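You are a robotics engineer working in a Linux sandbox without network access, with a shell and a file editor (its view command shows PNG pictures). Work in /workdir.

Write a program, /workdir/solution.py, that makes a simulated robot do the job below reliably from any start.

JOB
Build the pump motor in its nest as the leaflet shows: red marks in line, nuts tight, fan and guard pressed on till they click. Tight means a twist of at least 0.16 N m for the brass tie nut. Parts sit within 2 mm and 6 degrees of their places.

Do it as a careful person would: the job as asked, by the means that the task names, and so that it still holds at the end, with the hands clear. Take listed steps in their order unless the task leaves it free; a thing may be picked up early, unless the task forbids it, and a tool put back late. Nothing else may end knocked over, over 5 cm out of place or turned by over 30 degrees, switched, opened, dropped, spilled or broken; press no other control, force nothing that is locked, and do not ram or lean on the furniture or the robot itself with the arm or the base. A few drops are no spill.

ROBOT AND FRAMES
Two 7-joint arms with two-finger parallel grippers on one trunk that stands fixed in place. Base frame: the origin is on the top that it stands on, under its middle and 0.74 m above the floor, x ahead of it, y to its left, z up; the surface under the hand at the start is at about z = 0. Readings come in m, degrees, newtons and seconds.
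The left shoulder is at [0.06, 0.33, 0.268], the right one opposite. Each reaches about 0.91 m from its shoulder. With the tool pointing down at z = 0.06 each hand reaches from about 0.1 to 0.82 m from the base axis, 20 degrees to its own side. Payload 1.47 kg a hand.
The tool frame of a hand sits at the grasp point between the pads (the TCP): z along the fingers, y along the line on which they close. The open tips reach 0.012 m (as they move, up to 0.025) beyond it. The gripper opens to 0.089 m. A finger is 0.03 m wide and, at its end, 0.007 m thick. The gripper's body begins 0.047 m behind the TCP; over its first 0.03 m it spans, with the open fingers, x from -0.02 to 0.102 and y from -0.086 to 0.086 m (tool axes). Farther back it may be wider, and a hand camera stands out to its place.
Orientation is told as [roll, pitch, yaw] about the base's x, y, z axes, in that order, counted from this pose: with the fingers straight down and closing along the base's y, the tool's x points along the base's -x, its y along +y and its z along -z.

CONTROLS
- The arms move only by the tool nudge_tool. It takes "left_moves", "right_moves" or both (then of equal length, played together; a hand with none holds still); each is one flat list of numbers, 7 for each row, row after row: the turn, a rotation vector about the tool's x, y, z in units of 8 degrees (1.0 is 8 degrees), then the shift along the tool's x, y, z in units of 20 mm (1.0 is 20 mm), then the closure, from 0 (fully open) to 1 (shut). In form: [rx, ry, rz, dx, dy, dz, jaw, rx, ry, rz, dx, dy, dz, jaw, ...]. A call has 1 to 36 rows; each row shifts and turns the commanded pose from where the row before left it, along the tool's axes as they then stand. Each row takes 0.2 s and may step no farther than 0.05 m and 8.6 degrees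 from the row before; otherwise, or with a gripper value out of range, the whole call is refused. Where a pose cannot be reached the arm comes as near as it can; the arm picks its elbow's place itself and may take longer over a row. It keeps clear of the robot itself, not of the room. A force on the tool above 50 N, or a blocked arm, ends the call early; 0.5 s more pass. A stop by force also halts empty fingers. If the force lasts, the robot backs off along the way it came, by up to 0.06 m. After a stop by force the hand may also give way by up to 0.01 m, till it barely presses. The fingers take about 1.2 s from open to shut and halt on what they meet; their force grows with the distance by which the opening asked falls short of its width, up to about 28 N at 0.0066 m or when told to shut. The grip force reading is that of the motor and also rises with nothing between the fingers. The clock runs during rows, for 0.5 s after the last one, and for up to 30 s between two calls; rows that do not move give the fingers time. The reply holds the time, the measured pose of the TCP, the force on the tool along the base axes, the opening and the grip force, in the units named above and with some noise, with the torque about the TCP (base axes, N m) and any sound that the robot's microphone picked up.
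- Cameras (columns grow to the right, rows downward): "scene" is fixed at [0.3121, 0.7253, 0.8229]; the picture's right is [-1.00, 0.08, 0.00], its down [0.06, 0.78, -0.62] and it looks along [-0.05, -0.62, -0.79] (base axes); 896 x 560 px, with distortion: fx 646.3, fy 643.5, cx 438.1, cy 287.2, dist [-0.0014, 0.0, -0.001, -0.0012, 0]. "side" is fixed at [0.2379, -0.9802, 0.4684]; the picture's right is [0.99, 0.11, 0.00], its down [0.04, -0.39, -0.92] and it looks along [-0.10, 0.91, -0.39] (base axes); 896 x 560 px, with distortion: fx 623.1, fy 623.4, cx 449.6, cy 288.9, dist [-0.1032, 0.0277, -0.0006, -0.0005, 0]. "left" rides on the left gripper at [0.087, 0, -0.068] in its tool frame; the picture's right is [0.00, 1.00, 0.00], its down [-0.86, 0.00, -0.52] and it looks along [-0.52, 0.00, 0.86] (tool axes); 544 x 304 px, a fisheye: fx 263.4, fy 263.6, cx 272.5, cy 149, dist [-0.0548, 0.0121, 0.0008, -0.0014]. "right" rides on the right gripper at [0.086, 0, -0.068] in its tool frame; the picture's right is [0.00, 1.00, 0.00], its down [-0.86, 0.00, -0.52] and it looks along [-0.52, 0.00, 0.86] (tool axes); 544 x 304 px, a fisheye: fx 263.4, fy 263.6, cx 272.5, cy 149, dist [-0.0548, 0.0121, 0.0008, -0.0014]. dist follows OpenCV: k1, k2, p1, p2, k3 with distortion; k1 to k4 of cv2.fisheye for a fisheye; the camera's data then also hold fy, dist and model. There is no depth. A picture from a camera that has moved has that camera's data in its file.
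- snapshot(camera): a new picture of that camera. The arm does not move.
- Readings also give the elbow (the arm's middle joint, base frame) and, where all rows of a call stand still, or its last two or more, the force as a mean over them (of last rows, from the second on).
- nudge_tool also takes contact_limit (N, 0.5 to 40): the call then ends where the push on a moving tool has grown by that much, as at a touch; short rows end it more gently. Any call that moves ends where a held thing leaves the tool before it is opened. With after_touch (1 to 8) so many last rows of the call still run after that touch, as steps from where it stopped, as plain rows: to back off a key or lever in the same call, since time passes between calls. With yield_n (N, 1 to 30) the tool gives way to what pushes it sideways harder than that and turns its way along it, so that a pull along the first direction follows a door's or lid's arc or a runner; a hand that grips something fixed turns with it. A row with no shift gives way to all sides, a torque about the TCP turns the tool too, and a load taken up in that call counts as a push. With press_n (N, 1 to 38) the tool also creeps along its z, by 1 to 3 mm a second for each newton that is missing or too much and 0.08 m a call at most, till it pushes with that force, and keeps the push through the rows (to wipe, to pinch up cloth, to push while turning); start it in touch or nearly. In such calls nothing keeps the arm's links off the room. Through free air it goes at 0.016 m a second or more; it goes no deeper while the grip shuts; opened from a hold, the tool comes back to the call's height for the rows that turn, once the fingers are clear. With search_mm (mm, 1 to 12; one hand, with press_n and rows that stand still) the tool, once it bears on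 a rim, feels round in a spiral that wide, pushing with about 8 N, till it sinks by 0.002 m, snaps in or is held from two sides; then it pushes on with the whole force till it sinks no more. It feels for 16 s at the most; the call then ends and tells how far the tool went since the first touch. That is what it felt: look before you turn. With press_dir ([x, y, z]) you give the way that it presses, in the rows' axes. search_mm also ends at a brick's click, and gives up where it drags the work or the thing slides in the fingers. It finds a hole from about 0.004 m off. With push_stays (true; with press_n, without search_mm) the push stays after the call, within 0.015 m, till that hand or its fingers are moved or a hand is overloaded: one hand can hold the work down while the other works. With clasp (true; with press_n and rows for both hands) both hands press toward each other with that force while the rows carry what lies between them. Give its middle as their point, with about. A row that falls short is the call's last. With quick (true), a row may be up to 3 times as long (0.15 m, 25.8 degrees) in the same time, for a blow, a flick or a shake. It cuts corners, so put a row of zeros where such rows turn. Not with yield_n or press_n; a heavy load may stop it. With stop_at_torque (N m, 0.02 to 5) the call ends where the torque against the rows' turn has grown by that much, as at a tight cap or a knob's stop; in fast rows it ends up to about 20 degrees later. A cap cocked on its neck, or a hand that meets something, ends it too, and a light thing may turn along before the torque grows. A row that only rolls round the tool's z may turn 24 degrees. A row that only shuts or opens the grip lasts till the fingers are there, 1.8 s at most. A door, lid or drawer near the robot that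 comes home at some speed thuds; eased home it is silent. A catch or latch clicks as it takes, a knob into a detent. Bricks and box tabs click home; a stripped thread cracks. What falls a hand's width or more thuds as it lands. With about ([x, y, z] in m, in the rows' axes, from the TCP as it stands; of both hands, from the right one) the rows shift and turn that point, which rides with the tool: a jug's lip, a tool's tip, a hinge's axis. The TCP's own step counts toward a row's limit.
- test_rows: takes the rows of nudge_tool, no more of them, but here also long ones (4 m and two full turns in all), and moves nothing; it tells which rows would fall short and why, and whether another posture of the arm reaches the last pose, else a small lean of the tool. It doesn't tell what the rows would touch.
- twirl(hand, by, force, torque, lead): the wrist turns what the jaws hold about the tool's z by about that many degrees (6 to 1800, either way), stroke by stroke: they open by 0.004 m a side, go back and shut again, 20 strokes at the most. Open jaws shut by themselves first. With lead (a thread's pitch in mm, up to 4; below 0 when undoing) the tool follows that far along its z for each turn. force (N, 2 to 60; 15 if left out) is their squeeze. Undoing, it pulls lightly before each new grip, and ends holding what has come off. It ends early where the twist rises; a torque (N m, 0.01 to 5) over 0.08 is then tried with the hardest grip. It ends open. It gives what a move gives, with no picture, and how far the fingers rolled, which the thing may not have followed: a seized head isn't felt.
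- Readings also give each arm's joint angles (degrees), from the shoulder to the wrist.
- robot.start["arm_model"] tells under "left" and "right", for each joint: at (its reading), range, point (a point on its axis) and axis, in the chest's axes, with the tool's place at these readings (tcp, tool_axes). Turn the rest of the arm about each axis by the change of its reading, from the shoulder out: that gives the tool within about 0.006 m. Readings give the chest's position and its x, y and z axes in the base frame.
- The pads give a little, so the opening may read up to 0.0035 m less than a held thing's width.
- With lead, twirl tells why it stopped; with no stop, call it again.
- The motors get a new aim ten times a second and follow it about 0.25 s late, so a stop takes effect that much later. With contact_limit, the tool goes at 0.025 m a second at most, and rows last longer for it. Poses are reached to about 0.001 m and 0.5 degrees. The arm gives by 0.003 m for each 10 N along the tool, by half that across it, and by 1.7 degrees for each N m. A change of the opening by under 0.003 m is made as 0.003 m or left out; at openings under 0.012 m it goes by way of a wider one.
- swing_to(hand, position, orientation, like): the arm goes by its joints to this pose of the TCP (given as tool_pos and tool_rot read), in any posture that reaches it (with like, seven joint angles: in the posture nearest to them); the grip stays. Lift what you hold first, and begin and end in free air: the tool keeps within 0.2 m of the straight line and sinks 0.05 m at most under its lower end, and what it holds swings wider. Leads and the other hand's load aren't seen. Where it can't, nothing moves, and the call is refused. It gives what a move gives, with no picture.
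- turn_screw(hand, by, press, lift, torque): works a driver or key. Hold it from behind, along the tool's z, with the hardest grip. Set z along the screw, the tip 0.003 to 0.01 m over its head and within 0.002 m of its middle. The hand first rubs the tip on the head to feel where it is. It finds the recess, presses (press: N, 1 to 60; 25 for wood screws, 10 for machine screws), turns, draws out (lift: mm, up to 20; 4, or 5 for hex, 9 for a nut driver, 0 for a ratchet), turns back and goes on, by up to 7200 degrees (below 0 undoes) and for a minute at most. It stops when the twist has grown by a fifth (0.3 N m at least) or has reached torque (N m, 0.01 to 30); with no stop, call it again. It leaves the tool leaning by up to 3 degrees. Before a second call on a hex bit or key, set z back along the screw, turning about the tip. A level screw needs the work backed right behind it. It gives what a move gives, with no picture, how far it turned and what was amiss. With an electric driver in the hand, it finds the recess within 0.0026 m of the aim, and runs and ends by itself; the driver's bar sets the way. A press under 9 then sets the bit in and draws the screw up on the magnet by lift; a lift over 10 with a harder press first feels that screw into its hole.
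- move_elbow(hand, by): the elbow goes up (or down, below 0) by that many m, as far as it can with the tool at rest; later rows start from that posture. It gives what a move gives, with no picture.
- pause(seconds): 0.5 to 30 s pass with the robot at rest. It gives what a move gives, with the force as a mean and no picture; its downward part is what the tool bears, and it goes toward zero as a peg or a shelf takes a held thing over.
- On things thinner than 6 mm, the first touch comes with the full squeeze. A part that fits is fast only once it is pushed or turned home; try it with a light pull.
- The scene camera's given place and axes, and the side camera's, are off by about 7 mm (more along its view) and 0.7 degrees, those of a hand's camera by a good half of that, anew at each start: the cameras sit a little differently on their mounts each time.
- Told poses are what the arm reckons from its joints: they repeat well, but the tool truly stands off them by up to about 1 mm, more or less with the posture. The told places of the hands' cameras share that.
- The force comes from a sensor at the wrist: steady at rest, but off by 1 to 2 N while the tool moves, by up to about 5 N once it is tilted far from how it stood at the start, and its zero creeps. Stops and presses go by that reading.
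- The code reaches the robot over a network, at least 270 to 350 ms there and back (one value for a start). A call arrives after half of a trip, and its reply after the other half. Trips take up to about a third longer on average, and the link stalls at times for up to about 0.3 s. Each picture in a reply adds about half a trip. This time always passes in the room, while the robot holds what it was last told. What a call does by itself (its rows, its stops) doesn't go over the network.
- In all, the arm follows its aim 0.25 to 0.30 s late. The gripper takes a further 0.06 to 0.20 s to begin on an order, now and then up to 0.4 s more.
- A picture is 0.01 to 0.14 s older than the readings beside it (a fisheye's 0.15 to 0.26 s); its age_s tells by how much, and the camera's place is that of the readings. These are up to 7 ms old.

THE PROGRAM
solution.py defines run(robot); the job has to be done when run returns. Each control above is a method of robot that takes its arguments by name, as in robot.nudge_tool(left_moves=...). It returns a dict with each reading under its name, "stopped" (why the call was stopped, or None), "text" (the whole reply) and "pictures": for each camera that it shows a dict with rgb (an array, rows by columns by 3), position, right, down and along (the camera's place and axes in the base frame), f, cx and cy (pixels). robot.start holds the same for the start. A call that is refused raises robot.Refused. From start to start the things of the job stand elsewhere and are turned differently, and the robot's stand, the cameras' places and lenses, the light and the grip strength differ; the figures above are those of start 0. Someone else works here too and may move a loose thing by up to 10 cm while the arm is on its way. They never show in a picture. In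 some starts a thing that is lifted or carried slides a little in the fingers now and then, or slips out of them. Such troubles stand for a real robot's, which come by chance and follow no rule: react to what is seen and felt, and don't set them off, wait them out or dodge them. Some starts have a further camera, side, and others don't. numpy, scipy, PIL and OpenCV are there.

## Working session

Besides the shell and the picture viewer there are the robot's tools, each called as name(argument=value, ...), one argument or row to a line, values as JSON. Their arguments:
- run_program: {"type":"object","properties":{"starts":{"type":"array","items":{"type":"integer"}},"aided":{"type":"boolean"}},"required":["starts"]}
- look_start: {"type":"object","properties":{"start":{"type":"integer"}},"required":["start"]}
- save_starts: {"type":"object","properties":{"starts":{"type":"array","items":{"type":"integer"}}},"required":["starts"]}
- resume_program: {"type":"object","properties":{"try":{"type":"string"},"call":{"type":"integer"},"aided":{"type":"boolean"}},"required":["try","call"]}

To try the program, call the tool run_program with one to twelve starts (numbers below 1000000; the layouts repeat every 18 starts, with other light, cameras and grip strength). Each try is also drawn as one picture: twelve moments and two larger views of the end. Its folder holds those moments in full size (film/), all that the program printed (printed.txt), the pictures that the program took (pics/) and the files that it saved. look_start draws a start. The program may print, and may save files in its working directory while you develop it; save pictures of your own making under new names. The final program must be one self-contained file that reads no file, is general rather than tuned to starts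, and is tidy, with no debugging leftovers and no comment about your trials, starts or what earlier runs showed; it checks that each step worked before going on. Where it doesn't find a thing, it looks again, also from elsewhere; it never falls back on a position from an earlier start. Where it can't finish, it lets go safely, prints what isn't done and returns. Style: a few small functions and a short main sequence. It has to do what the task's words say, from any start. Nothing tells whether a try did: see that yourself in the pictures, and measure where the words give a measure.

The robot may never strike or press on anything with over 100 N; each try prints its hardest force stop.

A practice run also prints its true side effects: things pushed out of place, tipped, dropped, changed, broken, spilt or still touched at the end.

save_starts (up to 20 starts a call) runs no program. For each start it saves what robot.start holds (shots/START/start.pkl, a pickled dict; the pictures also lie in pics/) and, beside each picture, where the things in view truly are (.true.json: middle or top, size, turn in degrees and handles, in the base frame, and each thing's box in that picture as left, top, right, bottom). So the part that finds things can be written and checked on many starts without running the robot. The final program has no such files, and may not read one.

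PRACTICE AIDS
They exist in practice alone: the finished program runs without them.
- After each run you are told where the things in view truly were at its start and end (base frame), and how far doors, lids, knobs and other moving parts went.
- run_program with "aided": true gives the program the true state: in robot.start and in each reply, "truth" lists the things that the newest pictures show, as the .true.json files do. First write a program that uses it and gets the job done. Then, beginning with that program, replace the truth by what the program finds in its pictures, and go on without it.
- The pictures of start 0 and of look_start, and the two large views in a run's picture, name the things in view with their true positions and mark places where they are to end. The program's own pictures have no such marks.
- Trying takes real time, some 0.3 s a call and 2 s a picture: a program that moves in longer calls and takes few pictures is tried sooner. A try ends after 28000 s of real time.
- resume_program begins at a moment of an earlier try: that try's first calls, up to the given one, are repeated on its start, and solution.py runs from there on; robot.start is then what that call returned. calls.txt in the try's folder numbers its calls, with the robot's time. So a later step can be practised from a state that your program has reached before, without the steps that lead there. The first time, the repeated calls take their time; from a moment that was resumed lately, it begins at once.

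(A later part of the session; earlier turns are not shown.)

```bash
cd /workdir && cat src/p8_do*
```

```text
# ---------------------------------------------------------------- handling parts

NUT_TORQUE, LEAST_TORQUE = 0.24, 0.165
PITCH = 1 * MM
NUT_RUN = 1800          # degrees that stop a nut short of its ear; drawn down on one side alone, the crankcase would cock
FOLDED_ELBOW = 177      # degrees beyond which the robot can't twirl
PLATE_WIDTH = 0.043     # of the eccentric


def enter(cell, way):
    """Brings a hand to the first pose of a way, if it can follow all of it."""
    arm, poses = way.arm, [*way.poses, way.goal]
    if not (cell.make_way(arm, way.joints) and arm.may_follow(way.joints, poses)
            and cell.travel(arm, way.gate, way.joints) and arm.can_follow(poses, 0.03)):
        return False
    arm.descend(poses[:1])
    return True


def push_out(cell, thing):
    """Slides a part out of a tight corner; it then has to be looked for. Tells whether there was a way."""
    for way in itertools.islice(pushings(cell, thing), 20):
        way.arm.open_to(0)
        if enter(cell, way):
            cell.lose(thing)
            way.arm.descend([*way.poses[1:], way.goal])
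            return True
    return False


def reach_over(cell, wanted):
    """Brings an open hand high over a part, or else over a neighbour that may be in the way. Returns that and its taking."""
    if only_by_corners(cell, wanted) and push_out(cell, wanted):
        raise Mishap(f"the {wanted.kind.name} had to be pushed into the open")
    for thing in sorted(cell.things, key=lambda thing: apart(thing.centre, wanted.centre)):
        for taking in itertools.islice(takings(cell, thing), 150 * (apart(thing.centre, wanted.centre) < 0.13)):
            if abs(taking.way.arm.asked_gap - approach_gap(thing.kind)) > MM:
                taking.way.arm.open_to(approach_gap(thing.kind))
            if enter(cell, taking.way):
                return thing, taking
    if not push_out(cell, wanted):
        cell.lose(wanted)
    raise Mishap(f"no hand could grip the {wanted.kind.name} where it was")


def take(cell, wanted):
    """Grips a part, or a neighbour that is in its way, and lifts it."""
    thing, taking = reach_over(cell, wanted)
    arm, kind, planned, bend = taking.way.arm, thing.kind, taking.way.goal, taking.way.poses[-1]
    cell.spoilt.append((arm, planned))
    views = [cell.screen(arm.look(), thing)]
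    thing = confirm(cell, thing, judge(views, taking.thing))
    arm.descend([bend])
    views.append(cell.screen(arm.look(), thing))
    thing = confirm(cell, thing, measure(views if judge(views[1:], thing)[0] > 0.6 else views[1:], thing))
    pose = (fit_part(views[1:], thing, 2, 0.2, 0.05)[1] if thing.plain else thing).pose @ taking.grasp
    change = max(norm(pose[:3, 3] - planned[:3, 3]) / (8 * MM), np.abs(pose - planned).max() / 0.15)
    if change > min(1 + cell.doubts / 4, 2) or thing.plain != taking.thing.plain:
        cell.doubts += 1
        raise Mishap(f"the {kind.name} lies otherwise than it seemed")
    back = bend[:3, 3] - planned[:3, 3]
    arm.way = [point + pose[:3, 3] - planned[:3, 3] for point in [bend[:3, 3], *arm.way]]
    if not arm.move(shifted(pose, back * 0.01 / norm(back)), 5 * MM, contact_limit=5)["stopped"]:
        arm.move(pose, 2.5 * MM, contact_limit=5)
    if arm.off(pose) > 3 * MM:
        raise Mishap(f"the fingers didn't get round the {kind.name}")
    arm.grip()
    if not -4 * MM < arm.gap - kind.width * MM < 3 * MM:
        cell.lose(thing)
        cell.blanks.append(thing.centre)
        arm.open_to(approach_gap(kind))
        raise Mishap(f"the fingers didn't close on the {kind.name}")
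    held = inv(arm.pose) @ pose @ inv(taking.grasp)
    held[1, 3] = inv(taking.grasp)[1, 3]
    cell.things.remove(thing)
    cell.spoilt.pop()
    arm.held, arm.source = Thing(kind, held), replace(taking.way, goal=arm.pose)
    arm.withdraw()
    return taking


def set_aside(cell, arm):
    """Sets the held part down on a bare spot, or else where it came from."""
    for way, thing in itertools.islice(puttings(cell, arm), 30):
        arm.withdraw()
        if enter(cell, way):
            cell.screen(arm.look())
            if cell.crowding(thing.balls) == 0:
                break
    else:
        way, thing = arm.source, Thing(arm.held.kind, arm.source.goal @ arm.held.pose)
        arm.withdraw()
        if not enter(cell, way):
            raise Trouble(f"there is no spot for the {thing.kind.name}")
    arm.descend([way.poses[-1], shifted(way.goal, 0.014 * UP)])
    for _ in range(2):
        if arm.pose[2, 3] > way.goal[2, 3] + 2.5 * MM:
            arm.move(shifted(way.goal, -5 * MM * UP), 0.8 * MM, contact_limit=3)
    arm.open_to(approach_gap(thing.kind))
    if thing.plain:
        cell.things.append(thing.levelled)
    else:
        cell.lost.append(thing)
    arm.withdraw()


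def line_up(cell, ways):
    """Brings a hand over the motor, which it measures. Returns the arm and its pose at the goal."""
    way = next((way for way in itertools.islice(ways, 12) if enter(cell, way)), None)
    if way is None:
        raise Mishap("the hand can't get over the motor")
    arm, place, views = way.arm, inv(cell.motor) @ way.goal, [way.arm.look()]
    arm.descend(way.poses[1:])
    views.append(arm.look())
    worths, (first, second) = zip(*(sight_motor(cell, view, arm.held) for view in views))
    if max(worths) < 0.18:
        raise Trouble("the motor doesn't show in its nest")
    cell.motor = upright((first + second)[:3, 3] * [0.5, 0.5, 0], yaw_of(first + second))
    return arm, cell.motor @ place


def reach_in(cell, step, grasps, gap):
    """Lowers an open hand round a part that is home, with one of some grasps. Returns the arm."""
    ways = (way for arm in sorted(cell.arms, key=lambda arm: arm.parked) for grasp in grasps
            for way in itertools.islice(fittings(cell, step, arm, Thing(step.kind, inv(grasp))), 3))
    arm, pose = line_up(cell, ways)
    arm.open_to(gap)
    arm.descend([frame([*pose[:2, 3], arm.pose[2, 3]], pose[:3, :3]), shifted(pose, 0.012 * UP)])
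    if arm.move(pose, 2 * MM, rest=2, contact_limit=4)["stopped"] and arm.off(pose) > 2.5 * MM:
        raise Mishap(f"the fingers can't get round the {step.kind.name}")
    return arm


def step_back(cell, arm):
    """Takes the empty hand off the motor, and a picture of it on the way."""
    arm.withdraw(but=1)
    cell.shown = arm.look()
    arm.withdraw()


def thread_catches(arm, free):
    """Turns the held nut a little where it bears. Tells whether it then stays under a light pull, beyond a free force."""
    arm.move(arm.pose @ upright([0, 0, 0], 30), press_n=7)
    arm.rise(9 * MM, MM, rest=3)
    pull = free - arm.read("wrist_force")[2]
    arm.rise(-6 * MM, MM, rest=3)
    return pull > 2.5


def insert(arm, step, home):
    """Lowers the held part to its seat, feeling for the way in where it catches."""
    def at(height):
        return shifted(home, (height - step.place[2]) * MM * UP)

    def short():
        return (arm.pose[2, 3] - home[2, 3]) / MM - step.drop

    free, deepest = arm.read("wrist_force")[2], step.place[2] + step.drop - 4
    arm.way.insert(0, np.r_[home[:2, 3], arm.pose[2, 3]])
    for height, row in ((step.entry + 6, 5), (step.entry + 4, 2), (step.entry - 6, 1), (deepest, 1.2)):
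        if height >= deepest and arm.move(at(height), row * MM, rest=2, contact_limit=4)["stopped"]:
            break
    if short() > 2.5:
        arm.nudge(arm.still(3), press_n=8, search_mm=3)
        arm.way[0][:2] = arm.pose[:2, 3]
    if short() > 2.5 and not (step.kind is NUT and thread_catches(arm, free)):
        raise Mishap(f"the {step.kind.name} stuck short of its seat")


def grip_again(arm, thing, goal):
    """Follows a part that has slipped down to where the hand was going. Tells whether the hand holds it again."""
    held, width = Thing(thing.kind, inv(arm.pose) @ thing.pose), thing.kind.width * MM
    arm.move(goal, 2 * MM, contact_limit=4)
    arm.grip()
    if arm.off(goal) < 3 * MM and abs(arm.gap - width) < 4 * MM:
        arm.held = held
    else:
        arm.open_to(width + 0.006)
    return arm.held is not None


def fell_home(cell, arm, step, home):
    """Tells whether a part that slipped on its way in is at its seat. One that needs more work is gripped again."""
    thing = cell.lost[-1]
    if step.kind in (NUT, FAN, GUARD):
        return grip_again(arm, thing, shifted(home, step.drop * MM * UP))
    step_back(cell, arm)
    return thing.position[2] < (step.entry - 3) * MM or seated(cell, cell.shown, step, least=0.45)


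def stroke_nut(arm, start, degrees):
    """Turns a nut in short strokes about a pose of the hand. Tells whether it became tight."""
    for count in range(round(degrees / 120)):
        arm.open_to(NUT.width * MM + 0.008)
        arm.move(start @ upright([0, 0, count * PITCH / 3], -60))
        arm.grip()
        if arm.gap < NUT.width * MM - 0.004:
            return False
        reply = arm.move(start @ upright([0, 0, (count + 1) * PITCH / 3], 60), stop_at_torque=LEAST_TORQUE + 0.01)
        if reply["stopped"]:
            return "the torque grew" in reply["text"]
    return False


def screw_on(cell, arm, degrees, **options):
    """Turns the nut between the fingers, by short strokes where the arm has no room to twirl. Tells whether it became tight."""
    start, loose = arm.pose, [arm.load] if arm.held else []
    arm.held, text = None, "no room" * bool(arm.joints[3] > FOLDED_ELBOW)
    while degrees > 30 and not text:
        reply = cell.call("twirl", hand=arm.name, by=degrees, force=15, lead=PITCH / MM, **options)
        degrees, text = degrees - max(abs(reply["fingers rolled"]), 100), reply["text"].partition("stopped")[2]
    reached = re.search(r"at about ([\d.]+) N m", text)
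    if "no room" in text:
        tight = stroke_nut(arm, start, degrees)
    else:
        tight = float(reached[1]) > LEAST_TORQUE if reached else "rose to the torque" in text
    empty = arm.gap < NUT.width * MM - 0.004
    arm.open_to(NUT.width * MM + 0.01)
    if empty:
        cell.lost += loose
        raise Mishap("the nut is not on its stud")
    return tight


def tighten(cell, step):
    """Tightens a nut that has been run down. Tells whether it is tight."""
    arm = reach_in(cell, step, [grasp_of(NUT, tool_pose([0, 0, 0], 0)[:3, :3], [])], approach_gap(NUT))
    tight = screw_on(cell, arm, 900, torque=NUT_TORQUE)
    arm.withdraw()
    return tight


def align_marks(cell, step):
    """Turns the eccentric by the corners of its plate till the red marks are in line. Tells whether they are."""
    for bound in (2.5, 2.5, 3, 4):
        angle = mark_angle(cell, cell.shown)
        if abs(angle) < bound:
            return True
        spin = float(np.clip(angle, -12, 12))
        grasps = [upright([0, 0, 0], spin) @ backed(tool_pose([0.018, 0, 0.004], heading), tip_reach(PLATE_WIDTH))
                  for heading in (0, 180)]
        arm = reach_in(cell, step, grasps, PLATE_WIDTH + 0.0055)
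        arm.open_to(PLATE_WIDTH - 0.003)
        arm.move(cell.motor @ upright([0, 0, 0], -spin) @ inv(cell.motor) @ arm.pose, rest=2)
        arm.open_to(PLATE_WIDTH + 0.0055)
        step_back(cell, arm)
    return False


def press_on(cell, arm, clicks):
    """Presses the held part on till it has clicked: in the grip, or else with the fingertips on its top."""
    kind, top = arm.held.kind, arm.load.position[2] + arm.held.kind.height
    if cell.clicks == clicks:
        arm.rise(-0.016, 0.5 * MM, contact_limit=27)
    for force in (32, 40):
        if cell.clicks == clicks:
            arm.open_to(max(arm.gap, kind.width * MM + 0.006) if arm.held else arm.asked_gap)
            arm.rise(top + 0.012 + tip_reach(0.014) - arm.pose[2, 3], 0.01)
            arm.open_to(0.014)
            arm.rise(-0.008, 0.002, contact_limit=4)
            arm.rise(-0.015 - force * 0.3 * MM, 0.8 * MM, contact_limit=force)
    if cell.clicks == clicks:
        raise Trouble(f"the {kind.name} doesn't click")


def fit(cell, step):
    """Brings a part home. Tells whether it could be taken for that."""
    taking = take(cell, whereabouts(cell, step.kind))
    if taking.rank != DIRECT or taking.thing.kind is not step.kind:
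        return False
    arm, clicks = taking.way.arm, cell.clicks
    home = line_up(cell, fittings(cell, step, arm, arm.held))[1]
    try:
        insert(arm, step, home)
    except Mishap:
        if arm.held or not fell_home(cell, arm, step, home):
            raise
        cell.lost.pop()
    if step.kind is NUT:
        screw_on(cell, arm, NUT_RUN)
    elif step.kind in (FAN, GUARD):
        press_on(cell, arm, clicks)
    if arm.held:
        arm.open_to(step.kind.width * MM + 0.006)
    step_back(cell, arm)
    if not (seated(cell, cell.shown, step) or seated(cell, arm.look(), step)):
        raise Trouble(f"the {step.kind.name} doesn't sit right")
    cell.built.append(Thing(step.kind, cell.motor @ step.seat))
    return True


def lay_flat(cell, step):
    """Takes up a part that leans on something else. Tells whether it lies flat."""
    thing = whereabouts(cell, step.kind)
    return thing.aslant < 12 or not take(cell, thing)


def clear_nest(cell, step):
    """Takes up a part that the motor would keep the hands from by the time of its step. Tells whether there is none."""
    whereabouts(cell, step.kind)
    later = copy.copy(cell)
    later.built = [Thing(each.kind, cell.motor @ each.seat) for each in STEPS[:STEPS.index(step)]]
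    later.things = [thing for thing in cell.things if any(thing.kind is each.kind for each in STEPS[len(later.built):])]
    near = [thing for thing in cell.things if thing.kind is step.kind and apart(thing.centre, cell.nest[:3, 3]) < BY_THE_NEST]
    return not any(take(cell, thing) for thing in near if not any(takings(later, thing, DIRECT)))


def free_hands(cell):
    """Brings the hands up and sets down what they hold."""
    for arm in cell.arms:
        arm.withdraw()
        if arm.held:
            set_aside(cell, arm)


def persist(cell, action, step):
    """Repeats an action till it has worked."""
    cell.refused, cell.doubts = [], 0
    for _ in range(20):
        try:
            free_hands(cell)
            if action(cell, step):
                return
        except (Mishap, cell.robot.Refused) as mishap:
            print(f"Trying again: {mishap}.")
    raise Trouble(f"the {step.kind.name} can't be handled")


def take_stock(cell, survey):
    """Finds every part, the bulky ones first. Moves those that lean on something or stand too near the nest."""
    survey += filter(None, (cell.look_at(spot, 0.145) for spot in carry(cell.nest, SURVEY)))
    for step in map(cell.step_of, BULKY_FIRST):
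        thing = locate(cell, step.kind, survey)
        persist(cell, lay_flat, step)
        for view in survey:
            view.hide(thing.cylinders, 5 * MM)
        if thing not in cell.things:
            survey += filter(None, [cell.look_at(thing.centre)])
    for step in STEPS[1:]:
        persist(cell, clear_nest, step)


def assemble(cell, step):
    """Does a step of the leaflet. The nuts are tightened once both are on; what goes on the eccentric may turn it."""
    persist(cell, fit, step)
    if step is NUT_STEPS[-1]:
        for each in NUT_STEPS:
            persist(cell, tighten, each)
    if step.kind in (ECCENTRIC, RED_BEARING, ROD):
        persist(cell, align_marks, ECCENTRIC_STEP)


def clear_hands(cell):
    """Sets down what is still held and parks the arms."""
    for _ in range(2):
        try:
            free_hands(cell)
            for arm in cell.arms if cell.motor is not None else ():
                arm.parked = arm.parked or any(cell.travel(arm, *spot) for spot in cell.parkings(arm))
            return
        except (Mishap, Trouble, cell.robot.Refused) as trouble:
            print(f"The hands are not clear: {trouble}.")


def run(robot):
    cell = Cell(robot)
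    try:
        find_nest(cell)
        take_stock(cell, calibrate_cameras(cell))
        for step in STEPS:
            assemble(cell, step)
        print("The pump motor is built.")
    except (Trouble, Mishap, robot.Refused) as trouble:
        print(f"Stopped: {trouble}. Not fitted: {', '.join(step.kind.name for step in STEPS[len(cell.built):])}.")
    clear_hands(cell)
```

```bash
cd /workdir && for s in 181 184 187 190 192; do echo "== $s"; cat runs/035_start$s/printed.txt | cut -c1-160 | head -50; done
```

```text
== 181
Trying again: the black-sealed bearing slipped out of the fingers.
Trying again: the black-sealed bearing is not where it was.
Trying again: the fingers didn't close on the black-sealed bearing.
Trying again: the black-sealed bearing lies otherwise than it seemed.
Trying again: the fingers didn't close on the black-sealed bearing.
Trying again: the black-sealed bearing is not where it was.
Trying again: no hand could grip the black-sealed bearing where it was.
Trying again: no hand could grip the black-sealed bearing where it was.
Trying again: no hand could grip the black-sealed bearing where it was.
Trying again: no hand could grip the black-sealed bearing where it was.
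Trying again: no hand could grip the black-sealed bearing where it was.
Trying again: no hand could grip the black-sealed bearing where it was.
Trying again: no hand could grip the black-sealed bearing where it was.
Trying again: no hand could grip the black-sealed bearing where it was.
Trying again: no hand could grip the black-sealed bearing where it was.
Trying again: no hand could grip the black-sealed bearing where it was.
Trying again: no hand could grip the black-sealed bearing where it was.
Trying again: no hand could grip the black-sealed bearing where it was.
Trying again: no hand could grip the black-sealed bearing where it was.
Trying again: the black-sealed bearing lies otherwise than it seemed.
Stopped: the black-sealed bearing can't be handled. Not fitted: black-sealed bearing, eccentric, red-sealed bearing, piston rod, blue collar, fan, guard.
== 184
Trying again: the stator slipped out of the fingers.
Trying again: the brass tie nut slipped out of the fingers.
Trying again: the eccentric slipped out of the fingers.
Trying again: the eccentric is not where it was.
Trying again: the red-sealed bearing slipped out of the fingers.
Trying again: the left hand was held up on its way down.
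Trying again: the eccentric is not where it was.
Trying again: the eccentric is not where it was.
Trying again: the fingers didn't close on the eccentric.
Trying again: the eccentric lies otherwise than it seemed.
Trying again: the eccentric lies otherwise than it seemed.
Trying again: the fingers didn't get round the eccentric.
Trying again: the eccentric lies otherwise than it seemed.
Trying again: the eccentric is not where it was.
Trying again: the eccentric is not where it was.
Stopped: the eccentric can't be handled. Not fitted: eccentric, red-sealed bearing, piston rod, blue collar, fan, guard.
== 187
Trying again: the fingers didn't close on the eccentric.
Trying again: the end shield slipped out of the fingers.
Stopped: the guard doesn't sit right. Not fitted: guard.
== 190
Trying again: the black-sealed bearing slipped out of the fingers.
Trying again: the rotor slipped out of the fingers.
Trying again: the brass tie nut slipped out of the fingers.
Trying again: no hand could grip the brass tie nut where it was.
Trying again: no hand could grip the brass tie nut where it was.
Trying again: no hand could grip the brass tie nut where it was.
Trying again: no hand could grip the brass tie nut where it was.
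Trying again: no hand could grip the brass tie nut where it was.
Trying again: no hand could grip the brass tie nut where it was.
Trying again: no hand could grip the brass tie nut where it was.
Trying again: no hand could grip the brass tie nut where it was.
Trying again: no hand could grip the brass tie nut where it was.
Trying again: no hand could grip the brass tie nut where it was.
Trying again: no hand could grip the brass tie nut where it was.
Trying again: no hand could grip the brass tie nut where it was.
Trying again: no hand could grip the brass tie nut where it was.
Trying again: no hand could grip the brass tie nut where it was.
Trying again: no hand could grip the brass tie nut where it was.
Trying again: no hand could grip the brass tie nut where it was.
Trying again: no hand could grip the brass tie nut where it was.
Trying again: no hand could grip the brass tie nut where it was.
Trying again: no hand could grip the brass tie nut where it was.
Stopped: the brass tie nut can't be handled. Not fitted: brass tie nut, black-sealed bearing, eccentric, red-sealed bearing, piston rod, blue collar, fan, guard
== 192
Trying again: the rotor stuck short of its seat.
Trying again: the crankcase slipped out of the fingers.
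The pump motor is built.
```

```bash
cd /workdir && cat src/p7_* src/p6_*
```

```text
# ---------------------------------------------------------------- planning grasps

LEAST_LEAN, MOST_LEAN = -43, 63
BY_THE_NEST = 0.15      # within this distance the motor may be in the way of a hand
DIRECT, BY_STANDING, BY_LAYING = range(3)      # a part goes home at once, or is first stood up or laid on its side
PAD_CORNERS = MM * np.array([(x, 0, z) for x in (-15, 15) for z in (0, -35)])
PAD_SHIFTS = MM * np.array([(x, 0, z) for x in range(-24, 25, 2) for z in np.arange(-14, 22, 1.0)])


@dataclass
class Way:
    """A way for an arm: a swing to a gate in free air, then straight moves through some poses toward a goal."""
    arm: Arm
    gate: np.ndarray
    joints: np.ndarray
    poses: list
    goal: np.ndarray


@dataclass
class Taking:
    """A way to take a part."""
    way: Way
    thing: Thing
    grasp: np.ndarray       # the tool's pose in the part's frame
    rank: int


def approach_gap(kind):
    return min(kind.width * MM + 0.016, WIDEST)


def setting(kind, axes):
    """How a hand with these axes in a part's frame sets it down, at which lean, and how far a squat part tips by itself."""
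    standing, slack = lean_of(kind.rest[2, :3] @ axes), 23 * (kind.height < 0.02)
    for rank, lean in ((BY_STANDING, standing), (BY_LAYING, wrap(standing - 90)), (BY_LAYING, wrap(standing + 90))):
        if LEAST_LEAN < lean < MOST_LEAN + slack:
            return rank, min(lean, 60), max(lean - 60, 0)
    return None, 0, 0


def grasp_of(kind, axes, ups, least=None):
    """The tool's pose in a part's frame with the pads on it, and clear of the bench with any of these ways up; or None.

    The pads lie well on the part or, if a least cover is given, reach no farther ahead than that takes."""
    reach = tip_reach(kind.width * MM)
    if axes[2, 2] < -0.999:
        return backed(frame(np.array([kind.middle, 0, kind.tips]) * MM, axes), reach)
    line = np.array([(kind.middle, 0, z) for z in np.arange(kind.band[0] + 0.5, kind.band[1])]) * MM
    tips = line[min(len(line) // 2, 18)] + PAD_SHIFTS @ axes.T
    corners = tips[:, None] + PAD_CORNERS @ axes.T
    clear = corners[..., 2].min(1) > (kind.ledge + 1.4) * MM
    for up in ups:
        clear &= (corners @ up).min(1) > np.min(kind.skin @ up) + 1.4 * MM
    x, _, z = np.moveaxis((line - tips[:, None]) @ axes, -1, 0) / MM
    cover = np.clip(np.min([15 - np.abs(x), -z, z + 30], 0), 0, 6).sum(1)
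    clear &= cover >= (least or max(5, 0.6 * np.max(clear * cover)))
    costs = tips @ (axes[:, 2] - ups[0] * (ups[0] @ axes[:, 2])) if least else 30 * norm(PAD_SHIFTS, axis=1) - cover
    hand, solid = hand_shape(approach_gap(kind)), Thing(kind, frame())
    for index in sorted(np.flatnonzero(clear), key=costs.__getitem__):
        grasp = backed(frame(tips[index], axes), reach)
        if distance_to(moved_balls(grasp, hand[hand[:, 3] > 0.01]), solid.cylinders).min() > 1.5 * MM:
            return grasp
    return None


def grasps(thing, rank, hemmed):
    """The grasps of one rank that a hand can get at a part as it lies: the part, the grasp and how awkward it is.

    For a part that is hemmed in, there are more of them, and shallow ones too."""
    kind, depths = thing.kind, ((None, 0), (14, 0.3), (4, 0.9))[:3 if hemmed and rank > DIRECT else 1]
    pitches = range(-180, 180, 10 if kind.headings is ANY_WAY and thing.plain and not hemmed else 5)
    for thing, heading, pitch in itertools.product([thing, thing.flipped][:1 + kind.reversible], kind.headings, pitches):
        axes = tool_pose([0, 0, 0], heading, pitch)[:3, :3]
        up, (result, lean, tip) = thing.pose[2, :3] @ axes, setting(kind, axes)
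        suits = thing.plain and pitch == 0 if rank == DIRECT else result == rank
        if suits and LEAST_LEAN < lean_of(up) < MOST_LEAN and abs(up[1]) < (0.7 if pitch == 0 else 0.14):
            for least, shallow in depths:
                grasp = grasp_of(kind, axes, [axes @ up, axes @ tool_pose([0, 0, 0], 0, lean)[2, :3]], least)
                if grasp is not None:
                    yield thing, grasp, abs(lean_of(up)) / 40 + abs(lean) / 40 + tip / 15 + abs(up[1]) + shallow


def way_down(cell, arm, goal, held, obstacles, shut=False):
    """The way down to a low pose, clear for the open or shut hand and for the held part; or None.

    It is upright, or else ends along the fingers. Its poses are one high up and one from where the camera shows the part."""
    hand, stand = hand_shape(0 if shut else approach_gap(held.kind)), cell.obstacles()
    if distance_to(moved_balls(goal, hand), obstacles).min() < 1.5 * MM or not cell.reaches(arm, goal, hand):
        return None
    shape, skin = np.concatenate([hand, held.balls]), carry(goal, held.balls[::3, :3])
    over = np.max(carry(goal, held.balls[:, :3])[:, 2]) + 0.03 - carry(goal, [0, 0, 0.025])[2]
    for bend in [shifted(goal, over * UP)] + [shifted(backed(goal, back), 4 * MM * UP) for back in (0.05, 0.09, 0.14)]:
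        balls = moved_balls(bend, shape)
        high = shifted(bend, max(cell.ceiling + 0.02 - np.min(balls[:, 2] - balls[:, 3]), 0.04) * UP)
        poses = np.concatenate([np.linspace(goal, bend, 8)[1:], np.linspace(bend, high, 8)[1:]])
        free = (all(distance_to(moved_balls(pose, balls), solids).min() > 1.5 * MM
                    for pose in poses for balls, solids in ((hand, obstacles), (held.balls, stand)))
                and all(visible(skin, carry(pose, CAMERA), stand).mean() > 0.7 for pose in (high, bend)))
        gateway = free and cell.reaches(arm, bend, hand) and cell.reaches(arm, high, hand) and cell.gateway(arm, high, shape)
        if gateway:
            return Way(arm, *gateway, [high, bend], goal)
    return None


def fittings(cell, step, arm, held):
    """Ways to bring a held part home, best first. Their poses are beside the seat, high over it, and just over the motor."""
    obstacles = cell.obstacles([thing for thing in cell.things if thing.kind is not step.kind])
    grasp, hand = inv(held.pose), hand_shape(step.kind.width * MM + 0.006)
    bottom = step.seat[2, 3] + step.kind.skin[:, 2].min()
    low = max([thing.cylinders[:, 4].max() for thing in cell.built], default=0.02) + 0.022 - bottom
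    spins = [spin for spin in range(0, 360, step.kind.period or 15)
             if np.abs(wrap(yaw_of(grasp) + spin - np.array(step.headings))).min() < 7.6]
    outward = bearing(cell.motor[:3, 3] - arm.shoulder) - yaw_of(cell.motor) - yaw_of(grasp)
    spins.sort(key=lambda spin: abs(wrap(spin - outward)))
    for (aside, leeway), spin in itertools.product(((0.045, 0.02), (0.02, 4 * MM)), spins):
        home = cell.motor @ step.seat @ upright([0, 0, 0], spin) @ grasp
        high = shifted(home, max(low, cell.ceiling + 0.02 - bottom) * UP)
        poses = [high @ frame([-aside, 0, 0]), high, shifted(home, low * UP)]
        strokes = [home @ upright([0, 0, 0], twist) for twist in (-95, -50, 50, 95) if step.kind is NUT]
        free = (all(distance_to(moved_balls(pose, hand), obstacles).min() > room
                    for some, room in (([home, *poses], 4 * MM), (strokes, leeway)) for pose in some)
                and all(cell.reaches(arm, pose, hand) for pose in [home, *poses[:2]]))
        gateway = free and cell.gateway(arm, poses[0], hand_shape(step.kind.width * MM, held))
        if gateway:
            yield Way(arm, *gateway, poses, home)


def takings(cell, thing, worst=BY_LAYING):
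    """Ways to take a part, best first. A grasp comes late if a like one has failed, and not at all if two have."""
    obstacles, hand, fits = cell.obstacles(cell.others(thing)), hand_shape(approach_gap(thing.kind)), {}
    hemmed = distance_to(thing.balls, cell.obstacles()).min() < 0.04
    for rank in range(worst + 1):
        options = []
        for (posed, grasp, awkward), arm in itertools.product(grasps(thing, rank, hemmed), cell.arms):
            pose = posed.pose @ grasp
            place, balls = pose[:3, 3], moved_balls(pose, hand)
            blame = sum(max(2 - np.abs(pose - each).sum(), 0) for by, each in cell.spoilt
                        if by is arm and apart(place, each[:3, 3]) < 0.03)
            room, reach = cell.room_at_feet(balls), apart(place, arm.shoulder)
            tight = max(0.03 - distance_to(balls[balls[:, 3] > 0.015], cell.shunned(arm)).min(), 0) + 5 * max(4 * MM - room, 0)
            twist = abs(wrap(yaw_of(pose) - bearing(place - arm.shoulder)))
            strain = twist / 360 + 3 * abs(reach - 0.4) + 5 * max(0.2 - reach, 0)
            cost = awkward + blame + strain + 8 * cell.crowding(balls) + 40 * tight + 0.3 * arm.parked
            options += [(cost, arm, posed, grasp)] * bool(blame < 3.6 and room > -2 * MM)
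        for _, arm, posed, grasp in sorted(options, key=lambda option: option[0]):
            held, key = Thing(thing.kind, inv(grasp)), (arm, round(yaw_of(grasp)) * bool(thing.kind.period))
            if rank == DIRECT and key not in fits:
                fits[key] = any(fittings(cell, cell.step_of(thing.kind), arm, held))
            way = (rank > DIRECT or fits[key]) and way_down(cell, arm, posed.pose @ grasp, held, obstacles)
            if way:
                yield Taking(way, posed, grasp, rank)


def only_by_corners(cell, thing):
    """Whether a part is flat, and its best grasp leans so far that only a corner of each pad would hold it."""
    flat = thing.plain and thing.kind.band[1] - max(thing.kind.ledge, 0) <= 10
    return flat and any(abs(lean_of(best.way.goal[2, :3])) > 27 for best in itertools.islice(takings(cell, thing), 1))


def pushings(cell, thing):
    """Ways to push a part into the open with the side of the shut fingers, best first."""
    hand, obstacles, options = hand_shape(0), cell.obstacles(cell.others(thing)), []
    for toward, facing, roll in itertools.product(range(0, 360, 10), (0, 180), range(-56, 57, 4)):
        behind = thing.centre * [1, 1, 0] + 2.5 * MM * UP - (thing.kind.radius + 0.02) * direction(toward)
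        start = tool_pose(behind, toward + facing) @ frame(axes=turn([1, 0, 0], roll))
        start = start @ frame([0, -7.5 * MM * np.sign(roll), -tip_reach(0)])
        shifts = np.outer(np.linspace(0, 0.075, 8), direction(toward))
        swept = np.concatenate([moved_balls(shifted(start, shift), hand) for shift in shifts])
        rooms = [distance_to(moved_balls(frame(shift), thing.balls), obstacles).min() for shift in shifts]
        room = min(cell.room_at_feet(swept), distance_to(swept, obstacles).min())
        if room > MM and min(rooms) > rooms[0] - 2 * MM and rooms[-1] > rooms[0] + 0.01:
            options.append((cell.crowding(swept) / 20 - min(room, 0.01) - rooms[-1] / 4, start, shifted(start, shifts[-1])))
    for (_, start, end), arm in itertools.product(sorted(options, key=lambda option: option[0]), cell.arms):
        way = way_down(cell, arm, start, Thing(thing.kind, inv(start) @ thing.pose), cell.obstacles(cell.others()), shut=True)
        if way and cell.reaches(arm, end, hand):
            yield replace(way, poses=[*way.poses, start], goal=end)


def bare_spots(cell, arm, kind, lean):
    """Places on the bench at which an arm may set a part down; first the roomy ones that both hands reach with ease."""
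    spots = CHART[::4, ::4].reshape(-1, 3)
    room = np.minimum(ndimage.distance_transform_edt(cell.covered < 0.5)[::4, ::4].ravel() * CHART_STEP,
                      distance_to(np.c_[spots + 0.01 * UP, 0 * spots[:, 0]], cell.obstacles(cell.others())))
    own, other, nest = (norm(spots[:, :2] - point[:2], axis=1)
                        for point in (arm.shoulder, cell.other(arm).shoulder, cell.nest[:3, 3]))
    costs = (np.abs(own - 0.4 - 0.2 * np.sin(np.radians(lean))) + np.maximum(np.abs(other - 0.45) - 0.12, 0) + 0.3 * nest
             + 3 * np.maximum(0.2 - spots[:, 0], 0) + 6 * np.maximum(kind.radius + 0.04 - room, 0))
    order = np.argsort(costs)
    return spots[order[(room[order] > 0.035) & (nest[order] > BY_THE_NEST + 0.01)]]


def puttings(cell, arm):
    """Ways to set the held part down so that it is better to take, each with the part as it will then lie."""
    held, obstacles = arm.held, cell.obstacles(cell.others())
    rank, lean, _ = setting(held.kind, held.pose[:3, :3].T)
    rank = rank or BY_LAYING
    spots, misses, offered = bare_spots(cell, arm, held.kind, lean)[:400], 0, []
    for choosy, spot, twist in itertools.product((True, False), spots, (0, 90, -90, 45, -45, 150, -150)):
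        if choosy and misses > 60 or sum(apart(spot, each) < 0.05 for each in offered) >= 2:
            continue
        pose = tool_pose([0, 0, 0], bearing(spot - arm.shoulder) + twist, lean)
        thing = Thing(held.kind, pose @ held.pose)
        pose = shifted(pose, spot - [*thing.centre[:2], thing.balls[:, 2].min()])
        thing = Thing(held.kind, pose @ held.pose)
        balls = moved_balls(pose, hand_shape(approach_gap(held.kind), held))
        if cell.crowding(balls) or distance_to(balls, obstacles).min() < 8 * MM:
            continue
        way = way_down(cell, arm, pose, held, obstacles)
        if way and choosy and not any(takings(cell, thing.levelled if rank == BY_STANDING else thing, rank - 1)):
            misses += 1
        elif way:
            offered.append(spot)
            yield way, thing

# ---------------------------------------------------------------- finding and measuring parts

SURVEY = [(x * (-1) ** row - 0.03, y, 0) for row, y in enumerate(np.linspace(0.5, -0.5, 6)) for x in (0.13, -0.13)]
BULKY_FIRST = (CRANKCASE, SHIELD, GUARD, STATOR, ROTOR, ROD, ECCENTRIC, SPACER, NUT, NUT, FAN, COLLAR,
               BEARING, BEARING, RED_BEARING)
ONE_VIEW = {ROTOR: 0.72, CRANKCASE: 0.85}      # how much a single view counts for the parts that other things resemble
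SEARCH = [(x, y, 0) for x in (-0.28, -0.06, 0.16) for y in np.linspace(-0.66, 0.66, 7)]


def fit_part(views, thing, aside, up, rock):
    """The worth and the place of a part's outline, within so many mm aside and up, and degrees of tilt."""
    outline = thing.kind.outline if thing.outline is None else thing.outline
    worth, pose = fit_pose(views, outline, thing.pose, (aside, aside, up, rock, rock, 3 if thing.kind.period else 0.01))
    return worth, Thing(thing.kind, pose)


def judge(views, thing, free=False):
    """How sure it is that a part is about there (1 is sure enough), and its exact place. If free, it may rise and tilt."""
    alike, thing = refine(views, thing, (2.5, 2.5, 2 * free, 7 * free, 7 * free, 6), 6 if free else 4)
    if thing.outline is None:
        return alike / 0.5 * thing.possible, thing
    period = thing.kind.period or 1
    spreads, spins = (2, 3, 5) if free else (2, 0.2, 0.05), lattice(yaw=wrap(np.arange(0, period, 3), period))
    pose = scan_outline(views, thing.outline, fit_part(views, thing, *spreads)[1].pose @ spins)
    worth, thing = fit_part(views, Thing(thing.kind, pose), *spreads)
    return np.sqrt(max(alike, 0) * worth) / 0.48 * thing.possible, thing


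def measure(views, thing):
    """As judge; the part keeps its height and tilt, and the way up, unless the views clearly show others."""
    if thing.kind.underside is not None:
        flipped = judge(views, thing.flipped)
        thing = flipped[1] if flipped[0] > max(judge(views, thing)[0], 1) else thing
    free = judge(views, thing, free=True)
    kept = judge(views, free[1].levelled if free[1].plain else thing)
    return free if not free[1].plain and free[0] > max(kept[0] + 0.15, 0.9) else kept


def surest(findings):
    return max(findings, key=lambda finding: finding[0], default=(0, None))


def inspect(cell, kind, spot, rests):
    """Looks for a part round a spot; from two more sides where it doesn't plainly stand there. Returns as judge."""
    views = [cell.look_at(spot * [1, 1, 0])]
    if views[0] is None:
        return 0, None
    search = [(views[0], spot, 0.13)]
    sure, thing = surest(judge(views, thing) for _, thing in recognise(views, kind, [kind.rest], search)[:3])
    best = sure * ONE_VIEW.get(kind, 1), thing
    if best[0] >= 1:
        return best
    on_nest = [shifted(rest, NEST_TOP * UP) for rest in rests if apart(spot, cell.nest[:3, 3]) < 0.12]
    found = recognise(views, kind, rests + on_nest, search)
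    if not found or found[0][0] < 0.3:
        return best
    spot, heading = found[0][1].centre, yaw_of(views[0].tool)
    for toward in (heading + 60, heading - 60):
        places = [(aside, toward + more, 0) for aside in (0.1, 0.15) for more in (0, 45, -45)]
        views += filter(None, [cell.look_at(spot, places=places, arms=[views[0].arm])])
    there = [thing for _, thing in found if apart(thing.centre, spot) < 0.025]
    return surest([best] + [measure(views, thing) for thing in there[:4]])


def hints(views, kind, rests, count):
    """So many spots, well apart, at which the views hint at a part."""
    spots = []
    for alike, thing in recognise(views, kind, rests, [(view, view.eye, 0.55 * view.eye[2]) for view in views]):
        spots += [thing.centre] * bool(alike > 0.2 and all(apart(thing.centre, spot) > 0.04 for spot in spots))
    return spots[:count]


def leads(cell, kind, last, survey):
    """Spots at which to look for a part, and how it may lie: where it was last, where a survey hints at it, then all over."""
    if last:
        yield last.centre, kind.any_way
    for rests in ([kind.rest], kind.standing):
        yield from ((spot, kind.standing) for spot in hints(survey, kind, rests, 3))
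    for area in sorted(carry(cell.nest, SEARCH), key=lambda area: apart(area, last.centre if last else cell.nest[:3, 3])):
        views = list(filter(None, [cell.look_at(area, 0.1)]))
        yield from ((spot, kind.any_way) for spot in hints(views, kind, kind.any_way, 2))


def locate(cell, kind, survey=()):
    """Finds a part that is not yet known. The longer nothing better turns up, the less sure a find has to be."""
    last = next((thing for thing in cell.lost if thing.kind is kind), None)
    finds, visited = [], []
    for spot, rests in leads(cell, kind, last, survey):
        if all(apart(spot, each) > 0.04 or len(rests) > tried for each, tried in visited):
            sure, thing = inspect(cell, kind, spot, rests)
            visited.append((spot, len(rests)))
            if sure > 0.7:
                finds.append((sure * 0.75 ** sum(apart(thing.centre, each) < 0.025 for each in cell.blanks), thing))
        if surest(finds)[0] >= np.clip(1.12 - 0.04 * len(visited), 0.75, 1):
            break
    if not finds:
        raise Trouble(f"the {kind.name} can't be found")
    cell.lost = [thing for thing in cell.lost if thing is not last]
    cell.things.append(surest(finds)[1])
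    return cell.things[-1]


def whereabouts(cell, kind):
    """The part of a kind that was handled last; it is looked for if it is lost."""
    if any(thing.kind is kind for thing in cell.lost):
        return locate(cell, kind)
    return [thing for thing in cell.things if thing.kind is kind][-1]


def confirm(cell, thing, finding):
    """Updates a part's place from a finding, or counts the part as lost."""
    if finding[0] < max(0.6 - 0.07 * cell.doubts, 0.35):
        cell.lose(thing)
        cell.doubts += 1
        raise Mishap(f"the {thing.kind.name} is not where it was")
    cell.things.remove(thing)
    cell.things.append(finding[1])
    return finding[1]


def in_sight(view, outline, pose, cylinders):
    """The part of an outline that no cylinder hides."""
    return outline[visible(carry(pose, outline[:, :3]), view.eye, cylinders)]


def motor_outline(cell, view, hiding, kinds=None):
    """The edges of the motor as far as it is built, or else of the nest, that a view shows past some cylinders."""
    if not cell.built:
        return placed(in_sight(view, NEST, cell.nest, hiding), inv(cell.motor) @ cell.nest)
    shown = []
    for index, (thing, step) in enumerate(zip(cell.built, STEPS)):
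        covers = np.concatenate([hiding] + [thing.cylinders for thing in cell.built[index + 1:]])
        if kinds is None or thing.kind in kinds:
            shown.append(placed(in_sight(view, thing.kind.outline, cell.motor @ step.seat, covers), step.seat))
    return np.concatenate(shown)


def sight_motor(cell, view, held=None):
    """The worth and the motor's pose as a view shows it past a held part."""
    outline = motor_outline(cell, view, Thing(held.kind, view.tool @ held.pose).cylinders if held else MAST)
    steps = np.arange(-3, 3.1, 0.75)
    pose = scan_outline([view], outline, cell.motor @ lattice(x=steps, y=steps, yaw=(0, -2, 2)))
    return fit_pose([view], outline, pose, (1.5, 1.5, 0.01, 0.01, 0.01, 1.5), (2, 1.5, 1, 1))


def seated(cell, view, step, least=0.15):
    """Whether a view shows a part at its seat rather than well above it. The part may hide much of the motor."""
    def sits_at(seat):
        nearby = seat @ lattice(x=(0, -0.6, 0.6), y=(0, -0.6, 0.6), z=range(-1, 12))
        worth, thing = fit_part([view], Thing(step.kind, scan_outline([view], step.kind.outline, nearby)), 0.5, 1, 0.05)
        return worth > least and thing.position[2] - seat[2, 3] < 7 * MM

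    return sits_at(sight_motor(cell, view)[1] @ step.seat) or sits_at(cell.motor @ step.seat)


def mark_angle(cell, view):
    """By how many degrees a view shows the eccentric's red mark turned out of line."""
    motor, outline = sight_motor(cell, view)[1], motor_outline(cell, view, MAST, (ECCENTRIC, RED_BEARING))
    poses = motor @ lattice(yaw=range(360))
    red = sample(redness(view.blurred(1)), view.pixels(carry(poses, MM * np.array([(21, 0, 88.3), (22.5, 0, 88.3)]))))
    middle = ndimage.gaussian_filter1d(red.sum(1), 5, mode="wrap").argmax()
    steps = np.arange(-2.5, 2.6, 0.5)
    pose = scan_outline([view], outline, poses[middle] @ lattice(x=steps, y=steps, yaw=range(-8, 9, 2)))
    pose = fit_pose([view], outline, pose, (1, 1, 0.01, 0.01, 0.01, 3), (1.5, 1, 1))[1]
    return yaw_of(inv(motor + cell.nest @ upright([0, 0, 0], -90)) @ pose)


def find_nest(cell):
    """Finds the nest and, behind it, the leaflet; where they don't show, the hands look round from higher up."""
    views = [View(picture) for picture in cell.robot.start["pictures"].values()]
    for heading in (0, 50, -50, None):
        score, nest = spot_nest(views)
        if score > 0.05:
            turned = [nest @ upright([0, 0, 0], degrees) for degrees in (0, 90, -90) if abs(yaw_of(nest) + degrees) < 75]
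            score, cell.leaflet, cell.nest = surest((*fit_leaflet(views, each), each) for each in turned)
            if score > 0.25 * len(views):
                return
        if heading is None:
            raise Trouble("the nest and the leaflet can't be found")
        for arm in cell.arms:
            arm.move(tool_pose([0.3, 0.2 * arm.side, 0.4], yaw_of(arm.pose) + heading, 10))
        views = [arm.look() for arm in cell.arms] + [View(cell.robot.snapshot(camera="scene")["pictures"]["scene"])]


def calibrate_cameras(cell):
    """Learns from views of the nest how each hand's camera truly sits, and where the nest is. Returns some of the views."""
    for arm in cell.arms:
        middle, views = cell.nest[:3, 3], []
        for twist, higher, aside in ((-135, 0, 0), (-45, 0, 0), (0, 0.09, 0), (0, 0, 0.11), (45, 0, 0), (135, 0, 0)):
            heading = bearing(middle - arm.shoulder) + twist
            places = list(itertools.product((aside, aside + 0.06), heading + np.arange(0, 360, 90), (0, 0.05)))
            views += filter(None, [cell.look_at(middle, higher, places, [arm], [heading + more for more in (0, -20, 20)])])
        if len(views) < 2:
            raise Trouble(f"the {arm.name} hand can't look at the nest")
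        arm.mount, cell.nest, worth = calibrate(views, cell.nest)
        if worth < 0.2:
            raise Trouble(f"the {arm.name} camera doesn't show the nest clearly")
    cell.motor = cell.nest @ upright([0, 0, 0], -90)
    for view in views:
        view.pose = view.tool @ view.arm.mount
    return views[:2] + views[4:5]
```

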